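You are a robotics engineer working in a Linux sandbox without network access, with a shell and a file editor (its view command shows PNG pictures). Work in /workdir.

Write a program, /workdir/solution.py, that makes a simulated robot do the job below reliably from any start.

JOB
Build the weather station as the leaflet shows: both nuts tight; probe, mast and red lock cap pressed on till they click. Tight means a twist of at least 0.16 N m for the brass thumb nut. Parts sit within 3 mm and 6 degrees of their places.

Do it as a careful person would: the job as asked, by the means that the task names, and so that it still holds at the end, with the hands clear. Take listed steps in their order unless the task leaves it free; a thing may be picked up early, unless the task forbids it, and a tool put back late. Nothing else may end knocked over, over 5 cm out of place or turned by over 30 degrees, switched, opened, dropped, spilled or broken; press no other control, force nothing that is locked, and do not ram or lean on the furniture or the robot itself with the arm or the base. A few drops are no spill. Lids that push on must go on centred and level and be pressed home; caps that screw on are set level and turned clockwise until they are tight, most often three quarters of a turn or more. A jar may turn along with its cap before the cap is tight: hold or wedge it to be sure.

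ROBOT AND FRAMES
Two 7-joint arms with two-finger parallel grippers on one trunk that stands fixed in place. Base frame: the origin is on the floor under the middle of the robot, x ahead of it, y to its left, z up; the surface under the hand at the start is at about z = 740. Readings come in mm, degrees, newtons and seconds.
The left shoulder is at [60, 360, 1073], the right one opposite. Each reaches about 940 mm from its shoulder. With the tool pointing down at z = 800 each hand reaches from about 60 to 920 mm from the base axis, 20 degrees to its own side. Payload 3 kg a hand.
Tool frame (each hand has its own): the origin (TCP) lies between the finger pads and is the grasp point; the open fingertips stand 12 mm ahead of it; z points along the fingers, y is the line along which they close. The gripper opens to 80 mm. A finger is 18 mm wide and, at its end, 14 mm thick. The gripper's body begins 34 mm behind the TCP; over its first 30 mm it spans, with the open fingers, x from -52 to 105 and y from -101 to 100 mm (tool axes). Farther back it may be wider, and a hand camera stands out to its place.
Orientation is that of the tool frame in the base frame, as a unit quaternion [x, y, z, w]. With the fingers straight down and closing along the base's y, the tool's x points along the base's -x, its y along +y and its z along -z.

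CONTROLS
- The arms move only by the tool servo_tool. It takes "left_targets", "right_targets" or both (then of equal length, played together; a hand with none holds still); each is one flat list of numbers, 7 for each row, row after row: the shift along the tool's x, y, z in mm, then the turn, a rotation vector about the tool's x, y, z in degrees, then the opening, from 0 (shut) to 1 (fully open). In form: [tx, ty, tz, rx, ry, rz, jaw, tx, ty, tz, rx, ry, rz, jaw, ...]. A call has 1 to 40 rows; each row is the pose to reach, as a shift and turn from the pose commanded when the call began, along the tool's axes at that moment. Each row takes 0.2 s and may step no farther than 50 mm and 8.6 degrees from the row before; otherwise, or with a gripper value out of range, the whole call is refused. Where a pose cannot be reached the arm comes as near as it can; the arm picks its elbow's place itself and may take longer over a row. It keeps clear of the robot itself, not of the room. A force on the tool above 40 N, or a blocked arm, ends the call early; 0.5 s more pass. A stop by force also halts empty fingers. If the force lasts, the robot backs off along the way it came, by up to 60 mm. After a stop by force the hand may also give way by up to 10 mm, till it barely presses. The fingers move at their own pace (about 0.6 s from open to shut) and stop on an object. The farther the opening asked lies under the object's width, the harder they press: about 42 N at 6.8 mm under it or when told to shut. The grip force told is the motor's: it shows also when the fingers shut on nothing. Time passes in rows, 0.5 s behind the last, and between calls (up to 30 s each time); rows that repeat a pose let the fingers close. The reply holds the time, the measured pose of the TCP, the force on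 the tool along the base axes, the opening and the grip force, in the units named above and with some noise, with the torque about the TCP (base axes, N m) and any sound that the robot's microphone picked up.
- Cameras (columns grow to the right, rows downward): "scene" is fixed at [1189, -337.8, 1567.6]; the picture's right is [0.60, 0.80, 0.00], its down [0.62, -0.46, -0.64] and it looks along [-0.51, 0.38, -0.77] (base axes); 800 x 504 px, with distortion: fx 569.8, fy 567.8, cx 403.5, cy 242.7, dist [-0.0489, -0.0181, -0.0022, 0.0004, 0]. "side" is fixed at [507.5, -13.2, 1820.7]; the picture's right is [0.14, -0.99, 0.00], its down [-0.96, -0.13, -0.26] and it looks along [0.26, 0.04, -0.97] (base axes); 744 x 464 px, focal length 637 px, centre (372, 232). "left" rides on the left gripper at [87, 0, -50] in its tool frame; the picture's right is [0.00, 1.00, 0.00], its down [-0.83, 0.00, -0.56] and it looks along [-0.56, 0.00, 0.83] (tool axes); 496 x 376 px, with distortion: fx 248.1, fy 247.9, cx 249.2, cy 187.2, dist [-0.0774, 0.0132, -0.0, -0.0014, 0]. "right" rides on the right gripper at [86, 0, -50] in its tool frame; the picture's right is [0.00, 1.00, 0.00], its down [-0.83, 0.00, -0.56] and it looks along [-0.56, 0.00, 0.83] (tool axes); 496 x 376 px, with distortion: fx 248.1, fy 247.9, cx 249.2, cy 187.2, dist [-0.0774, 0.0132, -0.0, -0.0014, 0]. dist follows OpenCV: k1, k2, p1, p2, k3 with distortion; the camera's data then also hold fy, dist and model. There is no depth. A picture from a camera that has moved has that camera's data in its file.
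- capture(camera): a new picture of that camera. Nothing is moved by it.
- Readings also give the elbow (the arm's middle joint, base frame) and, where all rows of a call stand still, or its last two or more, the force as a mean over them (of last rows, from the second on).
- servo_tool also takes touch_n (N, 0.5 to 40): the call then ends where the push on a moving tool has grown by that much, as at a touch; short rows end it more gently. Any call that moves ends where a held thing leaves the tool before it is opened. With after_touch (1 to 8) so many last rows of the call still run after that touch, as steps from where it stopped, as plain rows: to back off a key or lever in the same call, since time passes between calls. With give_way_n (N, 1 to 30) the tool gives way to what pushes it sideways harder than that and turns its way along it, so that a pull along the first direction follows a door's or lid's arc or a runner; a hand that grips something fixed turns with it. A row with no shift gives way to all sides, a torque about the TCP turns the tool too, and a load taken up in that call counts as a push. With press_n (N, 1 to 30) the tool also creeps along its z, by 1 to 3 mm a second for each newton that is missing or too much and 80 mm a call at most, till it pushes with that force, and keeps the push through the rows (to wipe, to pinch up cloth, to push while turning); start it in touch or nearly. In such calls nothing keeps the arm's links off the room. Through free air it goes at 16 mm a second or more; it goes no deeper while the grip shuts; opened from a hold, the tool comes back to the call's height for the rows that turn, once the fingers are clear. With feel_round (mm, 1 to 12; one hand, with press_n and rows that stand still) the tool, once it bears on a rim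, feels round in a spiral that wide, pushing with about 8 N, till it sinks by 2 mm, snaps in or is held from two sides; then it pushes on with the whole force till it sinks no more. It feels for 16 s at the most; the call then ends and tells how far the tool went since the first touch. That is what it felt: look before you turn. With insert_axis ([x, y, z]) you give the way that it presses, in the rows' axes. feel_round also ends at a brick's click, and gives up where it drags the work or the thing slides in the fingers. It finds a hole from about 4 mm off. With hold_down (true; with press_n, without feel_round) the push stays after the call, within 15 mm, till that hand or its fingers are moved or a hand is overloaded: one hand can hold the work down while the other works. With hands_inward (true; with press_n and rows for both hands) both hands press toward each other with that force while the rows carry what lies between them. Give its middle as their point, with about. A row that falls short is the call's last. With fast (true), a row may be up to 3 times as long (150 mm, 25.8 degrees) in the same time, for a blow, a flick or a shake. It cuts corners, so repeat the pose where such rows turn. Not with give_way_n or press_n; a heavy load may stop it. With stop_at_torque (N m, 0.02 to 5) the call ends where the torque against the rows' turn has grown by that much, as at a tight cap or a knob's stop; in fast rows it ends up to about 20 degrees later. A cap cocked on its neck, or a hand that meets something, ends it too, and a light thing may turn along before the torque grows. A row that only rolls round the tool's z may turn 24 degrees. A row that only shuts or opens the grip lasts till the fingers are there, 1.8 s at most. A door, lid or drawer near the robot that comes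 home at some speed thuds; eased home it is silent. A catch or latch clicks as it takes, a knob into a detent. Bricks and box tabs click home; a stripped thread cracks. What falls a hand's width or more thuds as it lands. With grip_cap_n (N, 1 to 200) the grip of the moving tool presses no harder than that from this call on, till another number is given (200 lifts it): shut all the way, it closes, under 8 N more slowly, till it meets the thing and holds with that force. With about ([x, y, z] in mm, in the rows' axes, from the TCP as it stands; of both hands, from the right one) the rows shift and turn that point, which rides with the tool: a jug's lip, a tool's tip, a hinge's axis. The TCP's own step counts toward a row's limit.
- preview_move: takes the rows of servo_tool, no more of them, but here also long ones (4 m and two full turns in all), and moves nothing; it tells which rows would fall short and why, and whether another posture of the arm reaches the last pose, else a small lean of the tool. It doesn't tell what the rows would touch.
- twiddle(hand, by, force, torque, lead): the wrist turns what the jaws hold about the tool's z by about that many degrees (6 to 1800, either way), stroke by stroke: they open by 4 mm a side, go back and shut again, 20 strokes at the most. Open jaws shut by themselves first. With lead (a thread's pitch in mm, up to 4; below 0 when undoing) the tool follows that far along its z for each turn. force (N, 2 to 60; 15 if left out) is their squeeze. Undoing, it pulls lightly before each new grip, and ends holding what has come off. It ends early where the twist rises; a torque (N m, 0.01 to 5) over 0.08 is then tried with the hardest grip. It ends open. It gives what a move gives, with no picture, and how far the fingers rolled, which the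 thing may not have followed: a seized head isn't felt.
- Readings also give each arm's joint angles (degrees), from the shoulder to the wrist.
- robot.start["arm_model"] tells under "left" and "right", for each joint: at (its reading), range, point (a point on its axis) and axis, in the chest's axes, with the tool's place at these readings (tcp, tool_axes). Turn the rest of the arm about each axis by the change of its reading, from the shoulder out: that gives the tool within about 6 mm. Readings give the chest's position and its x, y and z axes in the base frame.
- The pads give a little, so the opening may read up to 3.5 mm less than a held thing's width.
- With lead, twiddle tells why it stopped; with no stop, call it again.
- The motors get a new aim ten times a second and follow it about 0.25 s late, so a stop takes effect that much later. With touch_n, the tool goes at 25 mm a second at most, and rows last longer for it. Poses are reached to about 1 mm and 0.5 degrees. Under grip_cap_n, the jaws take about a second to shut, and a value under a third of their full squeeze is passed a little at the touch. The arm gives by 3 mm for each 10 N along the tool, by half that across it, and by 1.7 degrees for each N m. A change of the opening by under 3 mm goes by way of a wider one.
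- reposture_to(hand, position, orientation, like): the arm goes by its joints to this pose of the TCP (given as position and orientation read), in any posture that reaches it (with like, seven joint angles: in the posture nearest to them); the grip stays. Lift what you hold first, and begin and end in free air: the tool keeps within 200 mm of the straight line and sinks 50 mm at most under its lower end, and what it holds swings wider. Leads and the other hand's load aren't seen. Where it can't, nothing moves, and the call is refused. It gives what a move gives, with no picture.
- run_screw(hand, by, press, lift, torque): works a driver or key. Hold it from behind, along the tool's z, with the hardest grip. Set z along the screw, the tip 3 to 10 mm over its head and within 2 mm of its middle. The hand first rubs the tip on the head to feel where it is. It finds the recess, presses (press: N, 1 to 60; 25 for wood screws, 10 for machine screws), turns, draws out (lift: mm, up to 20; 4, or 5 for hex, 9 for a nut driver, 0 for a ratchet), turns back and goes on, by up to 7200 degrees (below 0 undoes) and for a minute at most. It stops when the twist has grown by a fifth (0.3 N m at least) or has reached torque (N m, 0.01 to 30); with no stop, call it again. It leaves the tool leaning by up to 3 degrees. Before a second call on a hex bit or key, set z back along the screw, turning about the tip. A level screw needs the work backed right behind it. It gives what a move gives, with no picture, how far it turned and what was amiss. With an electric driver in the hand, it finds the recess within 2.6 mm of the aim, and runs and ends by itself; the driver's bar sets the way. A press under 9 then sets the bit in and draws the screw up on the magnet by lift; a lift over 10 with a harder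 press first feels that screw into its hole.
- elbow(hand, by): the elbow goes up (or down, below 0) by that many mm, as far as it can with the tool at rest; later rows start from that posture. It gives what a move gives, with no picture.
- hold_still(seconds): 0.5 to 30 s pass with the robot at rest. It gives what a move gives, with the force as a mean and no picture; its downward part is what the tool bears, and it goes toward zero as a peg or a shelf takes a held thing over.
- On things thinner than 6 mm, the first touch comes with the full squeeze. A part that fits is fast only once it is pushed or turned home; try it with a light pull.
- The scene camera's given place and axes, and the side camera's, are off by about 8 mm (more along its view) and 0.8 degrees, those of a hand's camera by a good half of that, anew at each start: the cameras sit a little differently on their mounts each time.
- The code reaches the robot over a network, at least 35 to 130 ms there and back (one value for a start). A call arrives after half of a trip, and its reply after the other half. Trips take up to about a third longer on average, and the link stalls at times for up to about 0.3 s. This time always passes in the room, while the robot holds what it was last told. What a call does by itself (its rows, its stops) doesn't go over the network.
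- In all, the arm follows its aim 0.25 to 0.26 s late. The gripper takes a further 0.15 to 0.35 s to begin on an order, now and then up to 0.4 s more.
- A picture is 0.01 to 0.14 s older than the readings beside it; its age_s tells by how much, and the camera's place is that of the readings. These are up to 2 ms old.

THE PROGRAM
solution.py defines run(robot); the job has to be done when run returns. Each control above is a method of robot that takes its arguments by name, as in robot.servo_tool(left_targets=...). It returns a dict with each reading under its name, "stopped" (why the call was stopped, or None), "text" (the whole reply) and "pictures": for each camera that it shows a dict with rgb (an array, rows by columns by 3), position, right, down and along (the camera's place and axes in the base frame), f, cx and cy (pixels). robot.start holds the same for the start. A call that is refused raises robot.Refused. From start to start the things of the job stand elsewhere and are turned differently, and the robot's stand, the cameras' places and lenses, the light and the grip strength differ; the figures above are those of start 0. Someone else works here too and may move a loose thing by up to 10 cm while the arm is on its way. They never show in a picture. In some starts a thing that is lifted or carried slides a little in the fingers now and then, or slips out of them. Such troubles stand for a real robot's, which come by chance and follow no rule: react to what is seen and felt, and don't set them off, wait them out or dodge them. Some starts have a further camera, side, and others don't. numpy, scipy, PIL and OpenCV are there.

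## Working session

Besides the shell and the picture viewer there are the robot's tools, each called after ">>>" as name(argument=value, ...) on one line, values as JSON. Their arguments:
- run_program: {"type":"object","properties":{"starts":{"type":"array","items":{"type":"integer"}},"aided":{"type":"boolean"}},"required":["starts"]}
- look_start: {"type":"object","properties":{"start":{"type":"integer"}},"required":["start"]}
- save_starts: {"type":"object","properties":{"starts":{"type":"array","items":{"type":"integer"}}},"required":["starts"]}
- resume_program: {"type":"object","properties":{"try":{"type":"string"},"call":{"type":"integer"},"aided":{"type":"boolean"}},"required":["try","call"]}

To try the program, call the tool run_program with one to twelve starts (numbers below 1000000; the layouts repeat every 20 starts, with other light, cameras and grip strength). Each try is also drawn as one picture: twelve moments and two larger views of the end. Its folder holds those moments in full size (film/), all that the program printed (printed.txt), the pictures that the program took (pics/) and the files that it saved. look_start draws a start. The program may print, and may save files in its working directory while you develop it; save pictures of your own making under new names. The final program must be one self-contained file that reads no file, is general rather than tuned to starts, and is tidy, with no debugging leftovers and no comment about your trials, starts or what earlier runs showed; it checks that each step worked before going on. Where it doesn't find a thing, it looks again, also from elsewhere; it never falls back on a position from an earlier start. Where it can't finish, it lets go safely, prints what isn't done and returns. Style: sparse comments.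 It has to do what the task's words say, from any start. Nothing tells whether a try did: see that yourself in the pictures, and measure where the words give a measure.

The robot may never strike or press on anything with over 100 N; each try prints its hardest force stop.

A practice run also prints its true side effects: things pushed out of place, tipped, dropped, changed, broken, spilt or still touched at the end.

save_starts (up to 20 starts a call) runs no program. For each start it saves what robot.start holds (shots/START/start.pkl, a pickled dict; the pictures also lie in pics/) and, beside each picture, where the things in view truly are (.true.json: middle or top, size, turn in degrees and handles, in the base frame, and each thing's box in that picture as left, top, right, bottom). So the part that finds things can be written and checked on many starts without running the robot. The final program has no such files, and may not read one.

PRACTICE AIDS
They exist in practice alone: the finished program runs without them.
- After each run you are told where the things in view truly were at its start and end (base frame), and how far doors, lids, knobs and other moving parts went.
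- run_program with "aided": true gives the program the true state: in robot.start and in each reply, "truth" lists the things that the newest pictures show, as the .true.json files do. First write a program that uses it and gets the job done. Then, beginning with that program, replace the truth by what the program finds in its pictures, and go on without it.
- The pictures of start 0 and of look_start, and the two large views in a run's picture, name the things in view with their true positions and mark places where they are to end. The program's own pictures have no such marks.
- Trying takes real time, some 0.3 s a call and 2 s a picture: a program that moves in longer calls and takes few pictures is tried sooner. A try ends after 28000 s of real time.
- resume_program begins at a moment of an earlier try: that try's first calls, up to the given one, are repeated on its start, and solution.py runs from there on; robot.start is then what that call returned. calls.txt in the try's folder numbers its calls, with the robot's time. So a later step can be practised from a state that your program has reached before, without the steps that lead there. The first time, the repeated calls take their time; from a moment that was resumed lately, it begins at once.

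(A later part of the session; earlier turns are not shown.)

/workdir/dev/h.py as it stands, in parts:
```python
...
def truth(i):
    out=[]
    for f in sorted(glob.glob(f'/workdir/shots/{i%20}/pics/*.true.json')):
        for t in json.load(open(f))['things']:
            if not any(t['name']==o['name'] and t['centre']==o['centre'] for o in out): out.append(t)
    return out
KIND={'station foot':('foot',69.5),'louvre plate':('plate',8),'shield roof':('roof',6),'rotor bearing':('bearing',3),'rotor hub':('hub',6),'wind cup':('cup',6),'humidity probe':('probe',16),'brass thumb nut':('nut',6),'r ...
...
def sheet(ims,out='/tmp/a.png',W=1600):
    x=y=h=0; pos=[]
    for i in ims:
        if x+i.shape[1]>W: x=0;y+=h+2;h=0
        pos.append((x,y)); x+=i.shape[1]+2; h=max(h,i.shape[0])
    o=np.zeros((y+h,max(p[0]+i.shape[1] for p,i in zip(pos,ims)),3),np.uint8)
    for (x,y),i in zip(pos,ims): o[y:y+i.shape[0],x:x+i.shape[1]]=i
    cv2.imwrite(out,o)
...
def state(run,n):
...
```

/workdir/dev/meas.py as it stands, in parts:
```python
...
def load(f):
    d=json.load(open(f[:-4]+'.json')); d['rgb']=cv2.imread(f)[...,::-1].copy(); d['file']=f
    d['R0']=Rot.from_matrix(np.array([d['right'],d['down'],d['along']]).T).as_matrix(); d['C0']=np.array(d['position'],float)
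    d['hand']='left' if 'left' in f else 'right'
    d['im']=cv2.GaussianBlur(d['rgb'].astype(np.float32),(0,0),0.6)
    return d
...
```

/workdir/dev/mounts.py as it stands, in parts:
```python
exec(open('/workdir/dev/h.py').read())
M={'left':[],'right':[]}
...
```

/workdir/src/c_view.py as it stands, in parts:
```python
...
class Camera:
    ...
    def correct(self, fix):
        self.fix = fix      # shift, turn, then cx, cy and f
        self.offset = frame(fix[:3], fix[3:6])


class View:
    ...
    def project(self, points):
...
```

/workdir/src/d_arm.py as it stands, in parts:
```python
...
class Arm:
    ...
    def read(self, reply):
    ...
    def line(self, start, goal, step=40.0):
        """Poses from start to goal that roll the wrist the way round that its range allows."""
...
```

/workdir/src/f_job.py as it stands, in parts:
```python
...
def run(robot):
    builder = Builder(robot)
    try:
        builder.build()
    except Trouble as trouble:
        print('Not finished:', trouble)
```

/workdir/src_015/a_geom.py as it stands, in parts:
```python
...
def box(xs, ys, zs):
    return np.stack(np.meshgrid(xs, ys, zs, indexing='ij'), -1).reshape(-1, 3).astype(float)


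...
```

>>> run_program(starts=[0,4,6,7,9], aided=true)

```text
start 0: the program ran to its end; ended at 599 s after 260 calls; force stops 0; side effects: none; picture: runs/018_start0/film.png
truly, at the start (base frame, mm): station foot middle [789.0, 39.0, 818.0], turned -90.0 degrees; louvre plate middle [668.0, 213.0, 757.0], turned -90.0 degrees; louvre plate middle [758.0, 214.0, 757.0], turned -90.0 degrees; louvre plate middle [848.0, 214.0, 757.0], turned -90.0 degrees; louvre plate middle [667.0, 378.0, 757.0], turned -90.0 degrees; louvre plate middle [757.0, 379.0, 757.0], turned -90.0 degrees; shield roof middle [847.0, 379.0, 755.0], turned -90.0 degrees; rotor bearing middle [765.0, -86.0, 758.0], turned -90.0 degrees; rotor hub middle [761.0, -161.0, 755.0], turned -90.0 degrees; wind cup middle [679.0, -291.0, 773.0], turned -90.0 degrees; wind cup middle [764.0, -291.0, 773.0], turned -90.0 degrees; wind cup middle [849.0, -290.0, 773.0], turned -90.0 degrees; humidity probe middle [845.0, -86.0, 779.0], turned -90.0 degrees; brass thumb nut middle [669.0, 73.0, 755.0], turned -90.0 degrees; brass thumb nut middle [669.0, 3.0, 755.0], turned -90.0 degrees; rotor mast middle [845.0, -151.0, 791.0], turned -90.0 degrees
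truly, at the end (base frame, mm): station foot middle [760.0, 39.0, 818.0], turned -89.0 degrees; louvre plate middle [710.0, 118.0, 769.0], turned -97.0 degrees; louvre plate middle [777.0, 160.0, 765.0], turned -116.0 degrees; louvre plate middle [831.0, 83.0, 760.0], turned -105.0 degrees; louvre plate middle [667.0, 378.0, 757.0], turned -90.0 degrees; louvre plate middle [758.0, 377.0, 757.0], turned -90.0 degrees; shield roof middle [847.0, 379.0, 755.0], turned -90.0 degrees; rotor bearing middle [766.0, -44.0, 760.0], turned -165.0 degrees; rotor hub middle [761.0, -161.0, 755.0], turned -90.0 degrees; wind cup middle [724.0, -291.0, 756.0], turned -121.0 degrees; wind cup middle [810.0, -274.0, 756.0], turned -92.0 degrees; wind cup middle [851.0, -286.0, 760.0], turned -33.0 degrees; humidity probe middle [815.0, -17.0, 757.0], turned 174.0 degrees; brass thumb nut middle [669.0, 73.0, 755.0], turned -89.0 degrees; brass thumb nut middle [670.0, 3.0, 755.0], turned -90.0 degrees; rotor mast middle [802.0, -76.0, 758.0], turned -145.0 degrees

start 4: the program ran to its end; ended at 552 s after 248 calls; force stops 0; side effects: none; picture: runs/018_start4/film.png
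truly, at the start (base frame, mm): station foot middle [785.0, 40.0, 818.0], turned -90.0 degrees; louvre plate middle [665.0, 215.0, 757.0], turned -90.0 degrees; louvre plate middle [755.0, 215.0, 757.0], turned -90.0 degrees; louvre plate middle [845.0, 215.0, 757.0], turned -90.0 degrees; louvre plate middle [665.0, 380.0, 757.0], turned -90.0 degrees; louvre plate middle [755.0, 380.0, 757.0], turned -90.0 degrees; shield roof middle [845.0, 380.0, 755.0], turned -90.0 degrees; rotor bearing middle [760.0, -85.0, 758.0], turned -90.0 degrees; rotor hub middle [755.0, -160.0, 755.0], turned -90.0 degrees; wind cup middle [673.0, -289.0, 773.0], turned -90.0 degrees; wind cup middle [758.0, -289.0, 773.0], turned -90.0 degrees; wind cup middle [843.0, -289.0, 773.0], turned -90.0 degrees; humidity probe middle [840.0, -85.0, 779.0], turned -90.0 degrees; brass thumb nut middle [665.0, 75.0, 755.0], turned -90.0 degrees; brass thumb nut middle [665.0, 5.0, 755.0], turned -90.0 degrees; rotor mast middle [840.0, -150.0, 791.0], turned -90.0 degrees
truly, at the end (base frame, mm): station foot middle [755.0, 41.0, 818.0], turned -90.0 degrees; louvre plate middle [666.0, 216.0, 763.0], turned -90.0 degrees; louvre plate middle [673.0, 127.0, 760.0], turned -172.0 degrees; louvre plate middle [845.0, 214.0, 757.0], turned -90.0 degrees; louvre plate middle [665.0, 380.0, 757.0], turned -90.0 degrees; louvre plate middle [756.0, 273.0, 757.0], turned -90.0 degrees; shield roof middle [845.0, 380.0, 755.0], turned -90.0 degrees; rotor bearing middle [760.0, -85.0, 758.0], turned -90.0 degrees; rotor hub middle [746.0, -68.0, 764.0], turned -98.0 degrees; wind cup middle [766.0, -490.0, 747.0], turned 80.0 degrees; wind cup middle [814.0, -280.0, 758.0], turned -82.0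 degrees; wind cup middle [918.0, -368.0, 747.0], turned 97.0 degrees; humidity probe middle [840.0, -85.0, 779.0], turned -90.0 degrees; brass thumb nut middle [692.0, 50.0, 755.0], turned -90.0 degrees; brass thumb nut middle [664.0, 6.0, 755.0], turned -90.0 degrees; rotor mast middle [840.0, -150.0, 791.0], turned -83.0 degrees

start 6: the program ran to its end; ended at 67 s after 23 calls; force stops 0; side effects: none; picture: runs/018_start6/film.png
truly, at the start (base frame, mm): station foot middle [787.0, 52.0, 818.0], turned -91.0 degrees; louvre plate middle [669.0, 228.0, 757.0], turned -91.0 degrees; louvre plate middle [759.0, 227.0, 757.0], turned -91.0 degrees; louvre plate middle [849.0, 226.0, 757.0], turned -91.0 degrees; louvre plate middle [671.0, 393.0, 757.0], turned -91.0 degrees; louvre plate middle [761.0, 392.0, 757.0], turned -91.0 degrees; shield roof middle [851.0, 391.0, 755.0], turned -91.0 degrees; rotor bearing middle [761.0, -73.0, 758.0], turned -91.0 degrees; rotor hub middle [755.0, -148.0, 755.0], turned -91.0 degrees; wind cup middle [671.0, -276.0, 773.0], turned -91.0 degrees; wind cup middle [756.0, -277.0, 773.0], turned -91.0 degrees; wind cup middle [841.0, -278.0, 773.0], turned -91.0 degrees; humidity probe middle [841.0, -74.0, 779.0], turned -91.0 degrees; brass thumb nut middle [667.0, 88.0, 755.0], turned -91.0 degrees; brass thumb nut middle [667.0, 18.0, 755.0], turned -91.0 degrees; rotor mast middle [840.0, -139.0, 791.0], turned -91.0 degrees
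truly, at the end (base frame, mm): station foot middle [787.0, 52.0, 818.0], turned -91.0 degrees; louvre plate middle [669.0, 228.0, 757.0], turned -91.0 degrees; louvre plate middle [759.0, 227.0, 757.0], turned -91.0 degrees; louvre plate middle [849.0, 226.0, 757.0], turned -91.0 degrees; louvre plate middle [671.0, 393.0, 757.0], turned -91.0 degrees; louvre plate middle [761.0, 392.0, 757.0], turned -91.0 degrees; shield roof middle [851.0, 391.0, 755.0], turned -91.0 degrees; rotor bearing middle [761.0, -73.0, 758.0], turned -91.0 degrees; rotor hub middle [755.0, -148.0, 755.0], turned -91.0 degrees; wind cup middle [671.0, -276.0, 773.0], turned -91.0 degrees; wind cup middle [756.0, -277.0, 773.0], turned -91.0 degrees; wind cup middle [841.0, -278.0, 773.0], turned -91.0 degrees; humidity probe middle [841.0, -74.0, 779.0], turned -91.0 degrees; brass thumb nut middle [667.0, 88.0, 755.0], turned -91.0 degrees; brass thumb nut middle [667.0, 18.0, 755.0], turned -91.0 degrees; rotor mast middle [840.0, -139.0, 791.0], turned -91.0 degrees
Not finished: could not find every plate

start 7: the program ran to its end; ended at 592 s after 257 calls; force stops 0; side effects: none; picture: runs/018_start7/film.png
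truly, at the start (base frame, mm): station foot middle [785.0, 40.0, 818.0], turned -90.0 degrees; louvre plate middle [665.0, 215.0, 757.0], turned -90.0 degrees; louvre plate middle [755.0, 215.0, 757.0], turned -90.0 degrees; louvre plate middle [845.0, 215.0, 757.0], turned -90.0 degrees; louvre plate middle [665.0, 380.0, 757.0], turned -90.0 degrees; louvre plate middle [755.0, 380.0, 757.0], turned -90.0 degrees; shield roof middle [845.0, 380.0, 755.0], turned -90.0 degrees; rotor bearing middle [760.0, -85.0, 758.0], turned -90.0 degrees; rotor hub middle [755.0, -160.0, 755.0], turned -90.0 degrees; wind cup middle [673.0, -289.0, 773.0], turned -90.0 degrees; wind cup middle [758.0, -289.0, 773.0], turned -90.0 degrees; wind cup middle [843.0, -289.0, 773.0], turned -90.0 degrees; humidity probe middle [840.0, -85.0, 779.0], turned -90.0 degrees; brass thumb nut middle [665.0, 75.0, 755.0], turned -90.0 degrees; brass thumb nut middle [665.0, 5.0, 755.0], turned -90.0 degrees; rotor mast middle [840.0, -150.0, 791.0], turned -90.0 degrees
truly, at the end (base frame, mm): station foot middle [756.0, 44.0, 818.0], turned -90.0 degrees; louvre plate middle [680.0, 96.0, 762.0], turned -88.0 degrees; louvre plate middle [756.0, 213.0, 757.0], turned -90.0 degrees; louvre plate middle [848.0, 217.0, 757.0], turned -90.0 degrees; louvre plate middle [665.0, 380.0, 757.0], turned -90.0 degrees; louvre plate middle [754.0, 355.0, 757.0], turned -90.0 degrees; shield roof middle [845.0, 380.0, 755.0], turned -90.0 degrees; rotor bearing middle [779.0, -40.0, 760.0], turned 174.0 degrees; rotor hub middle [755.0, -157.0, 755.0], turned -90.0 degrees; wind cup middle [757.0, -296.0, 756.0], turned 158.0 degrees; wind cup middle [816.0, -16.0, 758.0], turned -74.0 degrees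; wind cup middle [813.0, -86.0, 756.0], turned -99.0 degrees; humidity probe middle [785.0, 81.0, 771.0], turned 168.0 degrees; brass thumb nut middle [664.0, 71.0, 755.0], turned -88.0 degrees; brass thumb nut middle [682.0, 19.0, 755.0], turned -87.0 degrees; rotor mast middle [792.0, -125.0, 758.0], turned 87.0 degrees

start 9: the program ran to its end; ended at 522 s after 231 calls; force stops 0; side effects: none; picture: runs/018_start9/film.png
truly, at the start (base frame, mm): station foot middle [785.0, 40.0, 818.0], turned -90.0 degrees; louvre plate middle [665.0, 215.0, 757.0], turned -90.0 degrees; louvre plate middle [755.0, 215.0, 757.0], turned -90.0 degrees; louvre plate middle [845.0, 215.0, 757.0], turned -90.0 degrees; louvre plate middle [665.0, 380.0, 757.0], turned -90.0 degrees; louvre plate middle [755.0, 380.0, 757.0], turned -90.0 degrees; shield roof middle [845.0, 380.0, 755.0], turned -90.0 degrees; rotor bearing middle [760.0, -85.0, 758.0], turned -90.0 degrees; rotor hub middle [755.0, -160.0, 755.0], turned -90.0 degrees; wind cup middle [673.0, -289.0, 773.0], turned -90.0 degrees; wind cup middle [758.0, -289.0, 773.0], turned -90.0 degrees; wind cup middle [843.0, -289.0, 773.0], turned -90.0 degrees; humidity probe middle [840.0, -85.0, 779.0], turned -90.0 degrees; brass thumb nut middle [665.0, 75.0, 755.0], turned -90.0 degrees; brass thumb nut middle [665.0, 5.0, 755.0], turned -90.0 degrees; rotor mast middle [840.0, -150.0, 791.0], turned -90.0 degrees
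truly, at the end (base frame, mm): station foot middle [755.0, 43.0, 818.0], turned -90.0 degrees; louvre plate middle [668.0, 215.0, 757.0], turned -90.0 degrees; louvre plate middle [755.0, 215.0, 757.0], turned -90.0 degrees; louvre plate middle [846.0, 209.0, 757.0], turned -90.0 degrees; louvre plate middle [665.0, 380.0, 757.0], turned -90.0 degrees; louvre plate middle [757.0, 157.0, 778.0], turned -86.0 degrees; shield roof middle [845.0, 380.0, 755.0], turned -90.0 degrees; rotor bearing middle [757.0, -27.0, 766.0], turned -83.0 degrees; rotor hub middle [755.0, -156.0, 755.0], turned -90.0 degrees; wind cup middle [709.0, -253.0, 758.0], turned -46.0 degrees; wind cup middle [803.0, -323.0, 756.0], turned 79.0 degrees; wind cup middle [920.0, -204.0, 753.0], turned -108.0 degrees; humidity probe middle [814.0, 59.0, 763.0], turned -150.0 degrees; brass thumb nut middle [665.0, 75.0, 755.0], turned -90.0 degrees; brass thumb nut middle [664.0, 5.0, 755.0], turned -90.0 degrees; rotor mast middle [790.0, -42.0, 789.0], turned -76.0 degrees
```

```bash
cd /workdir; cat > dev/drops.py <<'E'
exec(open('/workdir/dev/h.py').read())
NAME={v[0]:k for k,v in KIND.items()}
def drops(pattern):
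    for f in sorted(glob.glob(f'/workdir/runs/{pattern}/drop*.pkl')):
        d=pickle.load(open(f,'rb')); d['run']=f.split('/')[-2]; d['n']=int(f[-6:-4]); 
        T=list(d['scene'] or [])
        for n in d['pics']: T+=pickle.load(open(f"/workdir/runs/{d['run']}/state{n:03d}.pkl",'rb'))['truth'] or []
        U=[]
        for t in T:
            if not any(t['name']==u['name'] and norm(np.subtract(t['centre'],u['centre']))<3 for u in U): U.append(t)
        d['all']=U
        yield d
if __name__=='__main__':
  prev=[];run=None
  for d in drops(sys.argv[1]):
    if d['run']!=run: run=d['run']; prev=truth(int(run.split('start')[1])); print(run)
    new=[t for t in d['all'] if t['name']!='station foot' and not any(t['name']==u['name'] and norm(np.subtract(t['centre'],u['centre']))<4 and t['tilt']==u['tilt'] for u in prev)]
    print(' ',d['n'],d['kind'],d['spot'].round(),[(KIND[t['name']][0],[int(c) for c in t['centre']],int(t['yaw']),t['tilt']) for t in new if t['name'] in KIND])
    prev=prev+new
E
python3 dev/drops.py '01[78]*'; grep -h TROUBLE runs/01[78]*/log.txt; grep -h "calibrated" runs/01[78]*/log.txt
```

```text
017_start3
  0 cup [753. -34. 984.] [('bearing', [758, -70, 758], -105, 0), ('cup', [824, -88, 758], -84, 90)]
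  1 cup [ 834. -255.  927.] [('cup', [903, -263, 756], -76, 71)]
  2 cup [ 665. -253.  927.] [('cup', [737, -354, 754], 106, 77)]
  3 hub [ 749. -150.  874.] []
  4 cap [ 663. -100.  967.] []
  5 bearing [756. -70. 877.] [('bearing', [760, -52, 752], 104, 180)]
  6 mast [799. -61. 952.] [('mast', [804, -71, 760], -126, 86)]
  7 probe [800. -26. 925.] [('probe', [854, -4, 757], 95, 91)]
  8 nut [709.  47. 925.] [('nut', [682, 70, 755], -91, 0)]
  9 nut [662.  16. 846.] []
  10 plate [756. 225. 873.] []
  11 plate [833. 199. 925.] []
  12 plate [666. 226. 847.] []
  13 plate [755. 135. 926.] [('plate', [754, 180, 771], -91, 1), ('cup', [903, -263, 756], -76, 72)]
018_start0
  0 cup [ 761. -263.  983.] [('cup', [809, -273, 756], -92, 90)]
  1 cup [ 846. -264.  955.] [('cup', [810, -274, 756], -92, 92), ('cup', [851, -286, 760], -33, 109)]
  2 cup [ 677. -264.  927.] [('cup', [724, -291, 756], -121, 90)]
  3 hub [ 760. -162.  876.] []
  4 cap [ 671. -111.  858.] []
  5 bearing [760.  13. 980.] [('bearing', [766, -43, 760], -166, 130)]
  6 mast [806. -71. 951.] [('mast', [802, -76, 758], -145, 90)]
  7 probe [798. -25. 925.] [('bearing', [766, -43, 760], -165, 131), ('probe', [815, -17, 757], 174, 91)]
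  8 nut [705.  43. 925.] []
  9 nut [669.   2. 899.] []
  10 plate [759.  97. 925.] [('plate', [761, 151, 772], -88, 14), ('cup', [810, -274, 756], -92, 93)]
  11 plate [759.  41. 926.] [('plate', [777, 160, 765], -116, 8), ('plate', [831, 83, 760], -105, 162)]
  12 plate [734.  88. 925.] [('plate', [710, 118, 769], -97, 26)]
  13 plate [756. 379. 925.] []
018_start4
  0 cup [ 756. -201.  982.] [('cup', [814, -280, 758], -82, 90), ('cup', [843, -289, 773], -89, 1)]
  1 cup [ 840. -262.  926.] [('cup', [918, -368, 747], 97, 90)]
  2 cup [ 670. -263.  984.] [('cup', [766, -490, 747], 80, 90)]
  3 hub [755.  12. 982.] [('hub', [745, -69, 764], -97, 22)]
  4 cap [711. -35. 993.] []
  5 mast [ 841. -151.  950.] []
  6 nut [718.  30. 925.] [('hub', [745, -69, 764], -97, 21), ('nut', [692, 50, 755], -90, 0)]
  7 nut [666.   4. 847.] [('nut', [669, 1, 759], -99, 44)]
  8 plate [756.  70. 925.] [('plate', [671, 123, 761], -176, 169)]
  9 plate [847. 214. 847.] []
  10 plate [667. 214. 846.] [('plate', [666, 216, 763], -90, 5), ('plate', [673, 127, 760], -172, 160)]
  11 plate [756. 238. 925.] [('plate', [756, 273, 757], -90, 0)]
018_start7
  0 cup [756.  15. 984.] [('cup', [816, -18, 758], -75, 90)]
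  1 cup [779. -40. 984.] [('cup', [813, -87, 756], -99, 90)]
  2 cup [ 670. -262.  983.] [('cup', [757, -296, 756], 158, 90)]
  3 hub [ 755. -159.  849.] []
  4 cap [ 664. -110.  859.] []
  5 bearing [757.  -8. 980.] [('bearing', [779, -40, 760], 174, 90)]
  6 mast [ 829. -127.  950.] [('mast', [792, -125, 758], 87, 90)]
  7 probe [798. -26. 925.] [('probe', [785, 81, 771], 168, 91)]
  8 nut [665.  75. 873.] []
  9 nut [720.  53. 925.] [('nut', [682, 19, 755], -87, 0)]
  10 plate [755. 186. 927.] []
  11 plate [844. 215. 899.] []
  12 plate [743.  69. 925.] [('plate', [680, 96, 762], -88, 161), ('nut', [664, 71, 755], -88, 0)]
  13 plate [756. 296. 925.] [('plate', [754, 355, 757], -90, 0)]
018_start9
  0 cup [ 754. -208.  983.] [('cup', [804, -323, 756], 79, 90)]
  1 cup [ 693. -179.  983.] [('cup', [709, -253, 758], -45, 90)]
  2 cup [ 802. -125.  983.] [('cup', [919, -204, 753], -109, 71)]
  3 hub [ 753. -160.  956.] [('hub', [755, -156, 755], -90, 0)]
  4 cap [741.  17. 993.] []
  5 bearing [756.  16. 980.] [('bearing', [757, -27, 766], -83, 0)]
  6 mast [777. -13. 952.] [('mast', [790, -42, 789], -76, 0)]
  7 probe [813. -50. 925.] [('probe', [814, 59, 763], -150, 64)]
  8 plate [832. 190. 925.] [('plate', [846, 209, 757], -90, 0)]
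  9 plate [690. 166. 925.] []
  10 plate [755. 128. 925.] [('plate', [757, 157, 778], -86, 8)]
TROUBLE the bearing is not where it was
TROUBLE the fingers met something above the probe
TROUBLE the right hand was stopped on its way
TROUBLE the right hand was stopped on its way
TROUBLE the right hand was stopped on its way
calibrated left [ 1.18  1.    0.19  0.54  0.05 -0.67  0.11 -0.53 -0.38] 749.08
calibrated right [-0.25 -1.08 14.46  0.3  -0.53 -0.18 -0.35  0.17  0.55] 749.08
calibrated left [-1.14  7.1  -3.88  0.03  0.09  0.33  0.17 -0.7  -0.25] 748.85
calibrated right [-1.75 -0.29  4.73 -0.28 -0.18  0.06 -0.74 -0.13 -0.11] 748.85
calibrated left [ 1.5  -1.58  1.73 -0.11 -0.   -0.31 -0.4   0.03 -0.03] 748.49
calibrated right [-1.43 -2.83 -8.07  0.07 -0.43  0.08 -0.62 -0.39  0.23] 748.49
calibrated left [ 0.8   1.01 -3.13 -0.14  0.04 -0.04 -0.23 -0.12 -0.05] 749.33
calibrated right [ 3.41 -7.8  -6.64 -0.12 -0.71 -0.03 -0.14 -0.82  0.02] 749.33
calibrated left [-1.5  -5.08 -6.61  0.4   0.66  0.17 -0.34  0.12  0.01] 748.93
calibrated right [ 5.37  2.95 -5.87 -0.32 -0.15 -0.6  -0.12 -0.1  -0.  ] 748.93
calibrated left [ 0.65  1.06 -5.42 -0.24 -0.53  0.07  0.06 -0.28 -0.28] 748.82
calibrated right [-2.63 -2.5  -2.75  0.24 -0.58  0.25 -1.06 -0.26  0.39] 748.82
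```

```bash
cd /workdir && cat > dev/t11.py <<'E'
import sys; sys.argv=sys.argv[:1]+sys.argv[1:]
__name__='x'; exec(open('/workdir/dev/drops.py').read())
def crop(v,c,r=45,sc=2.5):
    uv=v.project(np.array([c],float))[0]; x,y=uv.round().astype(int); 
    im=cv2.copyMakeBorder(v.raw[...,::-1],400,400,400,400,cv2.BORDER_CONSTANT)
    x=np.clip(x,-300,800);y=np.clip(y,-300,680)
    im=im[y+400-r:y+400+r,x+400-r:x+400+r]
    return cv2.resize((255*(im/255.)**0.75).astype(np.uint8),None,fx=sc,fy=sc,interpolation=cv2.INTER_CUBIC)
D={(d['run'][-1],d['n']):d for d in drops('01[78]*')}
if sys.argv[1]=='a':
    L=[('3',0,(824,-88,758)),('3',1,(903,-263,756)),('3',2,(737,-354,754)),('0',0,(809,-273,756)),('0',1,(851,-286,760)),('9',1,(709,-253,758)),('4',1,(918,-368,747)),('9',2,(919,-204,753))];r=52;sc=2.4
if sys.argv[1]=='b':
    L=[('0',10,(761,151,772)),('0',11,(831,83,760)),('4',8,(671,123,761)),('7',12,(680,96,762)),('9',10,(757,157,778)),('3',13,(754,180,771))];r=88;sc=1.45
if sys.argv[1]=='c':
    L=[('3',5,(760,-52,752)),('0',5,(766,-43,760)),('7',5,(779,-40,760)),('3',6,(804,-71,760)),('3',7,(854,-4,757)),('7',7,(785,81,771)),('9',7,(814,59,763)),('4',3,(745,-69,764))];r=48;sc=2.6
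ims=[]
for s,n,c in L:
    for p in D[s,n]['pics']: ims.append(crop(state(D[s,n]['run'],p)[0],c,r,sc))
sheet(ims)
E
python3 dev/t11.py a; cp /tmp/a.png /tmp/a1.png;python3 dev/t11.py b; cp /tmp/a.png /tmp/a2.png; python3 dev/t11.py c
```

```text
(no output)
```

View /tmp/a1.png

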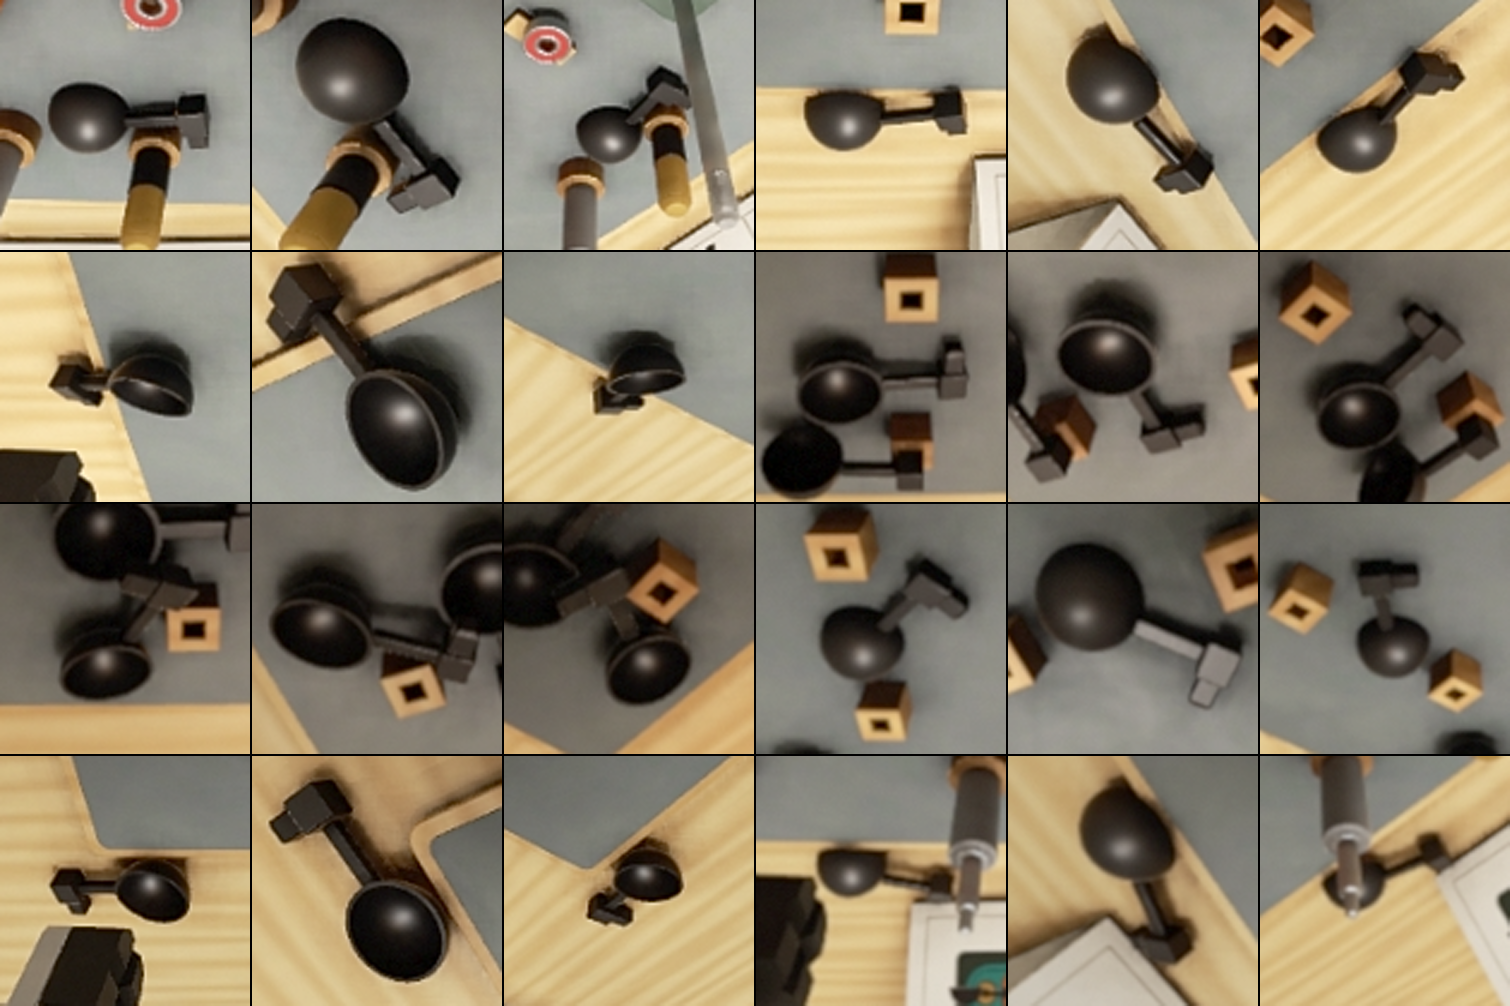

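View /tmp/a2.png

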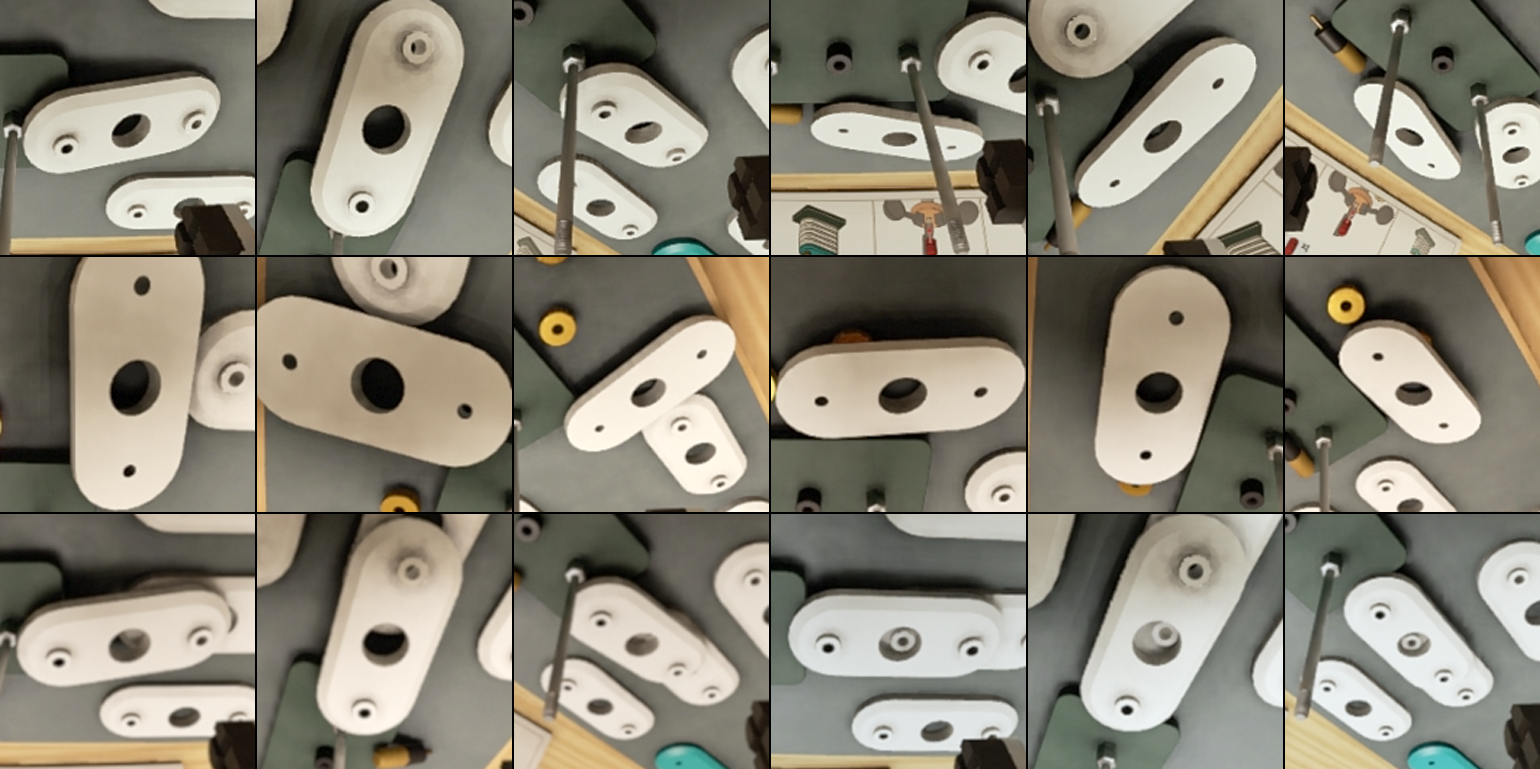

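View /tmp/a.png

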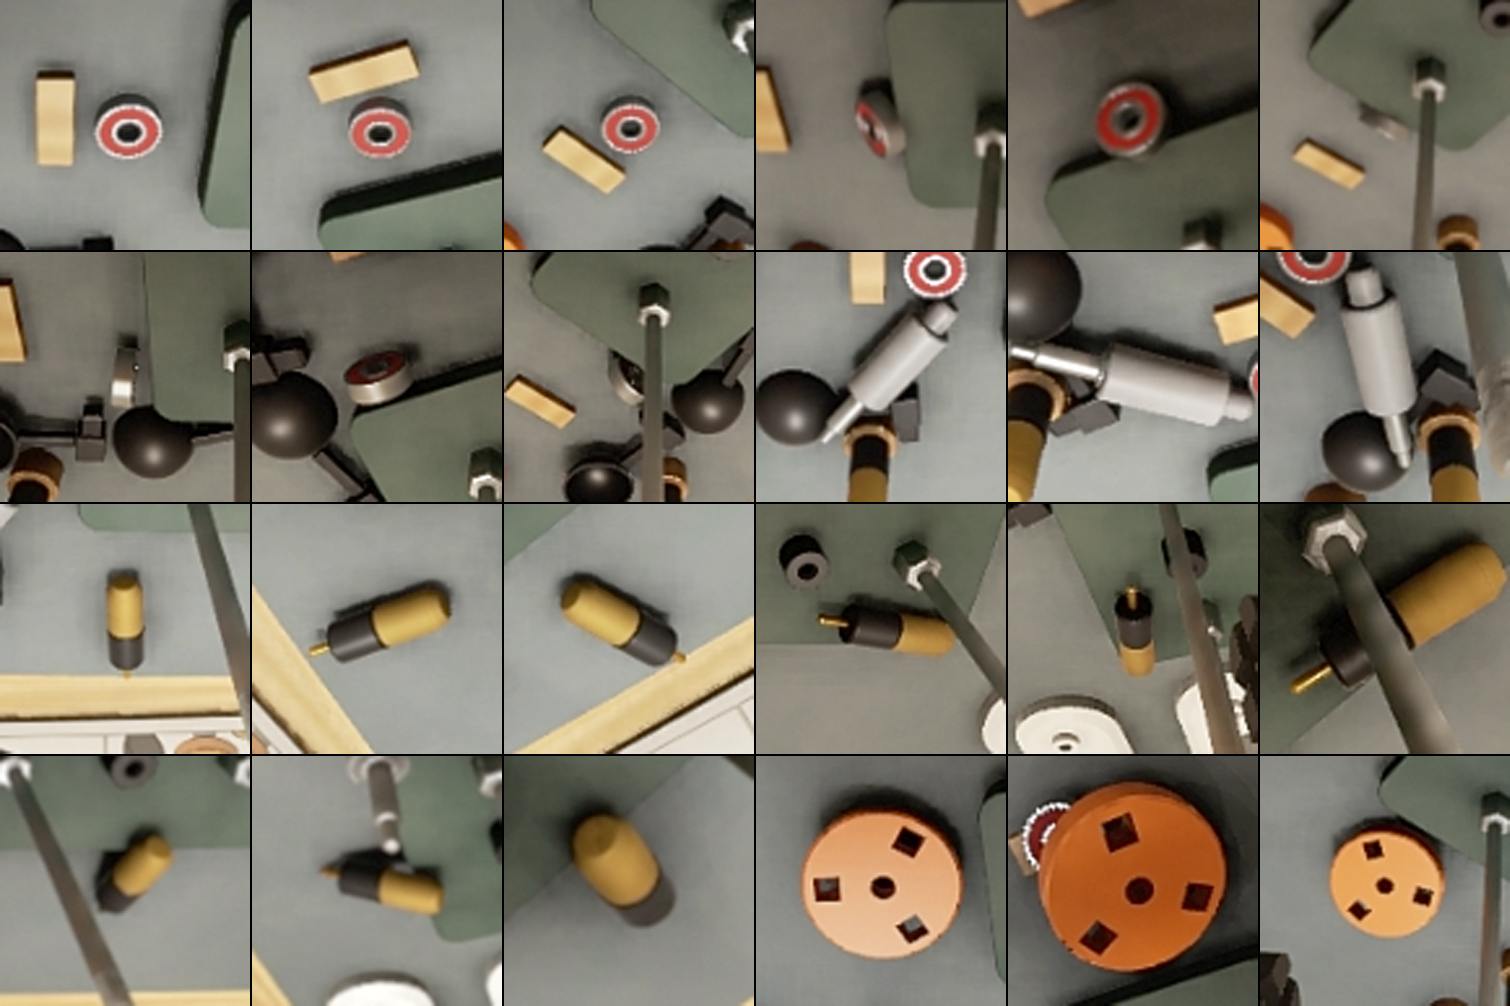

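```bash
cd /workdir && cat > dev/t12.py <<'E'
exec(open('/workdir/dev/h.py').read())
# top-down rectified mosaic of the survey views
run=sys.argv[1]
xs=np.arange(520,1000,0.7); ys=np.arange(-520,600,0.7)
G=box(xs,ys[::-1],(749,)).reshape(len(xs),len(ys),3)
acc=np.zeros(G.shape); W=np.zeros(G.shape[:2])
last={}
for n in range(1,14):
    v,s=state(run,n); last[s['side']]=s['fix']
for n in (1,2,6,7):
    v,s=state(run,n); v.camera.correct(last[s['side']])
    uv=v.project(G).astype(np.float32); im=cv2.remap(v.raw,uv[...,0],uv[...,1],cv2.INTER_LINEAR)
    w=((uv>2)&(uv<v.size-[3,60])).all(-1)/norm(G-v.eye,axis=-1)**16
    acc+=im*w[...,None]; W+=w
im=(acc/(W[...,None]+1e-80)).astype(np.uint8)[...,::-1].copy()
for x in range(550,1000,50): cv2.line(im,(0,int((x-520)/.7)),(15,int((x-520)/.7)),(0,0,255)); cv2.putText(im,str(x),(16,int((x-520)/.7)+4),0,.4,(0,0,255))
for y in range(-500,600,50): u=int((600-y)/.7); cv2.line(im,(u,0),(u,15),(0,0,255)); cv2.putText(im,str(y),(u-14,28),0,.4,(0,0,255))
cv2.imwrite('/tmp/a.png',im)
E
python3 dev/t12.py 018_start4; grep -E "gather|refined" runs/018_start6/log.txt | cut -c1-250 | head -60
```

```text
gather roof []
gather plate [((0.8), ([669.9, 227.8, 745. ])), ((0.69), ([849.8, 225.1, 745. ])), ((0.55), ([759.7, 226.5, 745. ])), ((0.19), ([713.2,  59.9, 745. ]))]
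gather foot [((0.6), ([787.4,  50.5, 745. ]))]
gather hub []
gather cup []
gather cap [((0.2), ([760.3, -70.7, 745. ]))]
gather bearing [((0.27), ([760.7, -74.4, 751. ]))]
gather probe [((0.49), ([841.9, -76.2, 759. ]))]
gather mast []
gather nut [((0.63), ([667.9,  87.1, 745. ])), ((0.62), ([666.9,  16.8, 745. ]))]
gather roof [((0.77), ([851.7, 390.1, 745. ]))]
gather plate [((0.79), ([671.8, 392.8, 745. ])), ((0.54), ([761.6, 391.3, 745. ]))]
gather hub []
gather cup []
gather cap []
gather mast []
  refined plate [669.11 228.31 749.33] 0.72
  refined plate [849.2  226.35 749.33] 0.67
  refined plate [759.12 227.23 749.33] 0.64
  refined foot [787.    52.11 749.33] 0.54
  refined bearing [759.62 -70.59 755.33] 0.22
  refined probe [840.97 -74.19 763.33] 0.38
  refined nut [667.46  88.47 749.33] 0.61
  refined nut [666.52  18.36 749.33] 0.56
  refined roof [851.15 391.52 749.33] 0.73
  refined plate [670.94 393.43 749.33] 0.71
  refined plate [760.97 392.39 749.33] 0.62
gather roof []
gather plate [((0.17), ([718.9,  44.8, 749.3]))]
gather foot [((0.58), ([794.4,  51.3, 749.3]))]
gather hub [((0.55), ([ 762.3, -146.6,  749.3]))]
gather cup [((0.44), ([ 677.5, -244.7,  767.3])), ((0.42), ([ 761.5, -244.4,  767.3])), ((0.41), ([ 844.3, -244.4,  767.3])), ((0.23), ([ 751.3, -243.4,  767.3]))]
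gather cap [((0.61), ([673.7, -96.7, 749.3]))]
gather bearing [((0.3), ([771.6, -72.6, 755.3]))]
gather probe [((0.47), ([848.3, -73. , 763.3]))]
gather mast [((0.45), ([ 847.6, -137.9,  761.3]))]
gather nut [((0.68), ([675.1,  87.9, 749.3])), ((0.57), ([674.6,  17.8, 749.3]))]
gather roof []
gather plate [((0.38), ([ 584.3, -182.1,  749.3])), ((0.25), ([ 641.8, -292.2,  749.3]))]
  refined foot [786.83  52.2  749.33] 0.60
  refined hub [ 754.83 -147.59  749.33] 0.62
  refined cup [ 668.56 -247.06  767.33] 0.34
  refined cup [ 754.06 -248.12  767.33] 0.40
  refined cup [ 839.04 -249.02  767.33] 0.37
  refined cap [664.94 -96.3  749.33] 0.71
  refined bearing [760.64 -72.28 755.33] 0.38
  refined probe [841.42 -73.15 763.33] 0.45
  refined mast [ 840.21 -138.56  761.33] 0.36
  refined nut [667.12  88.51 749.33] 0.59
  refined nut [666.36  18.58 749.33] 0.54
  refined plate [ 575.68 -198.84  749.33] 0.35
gather plate []
```

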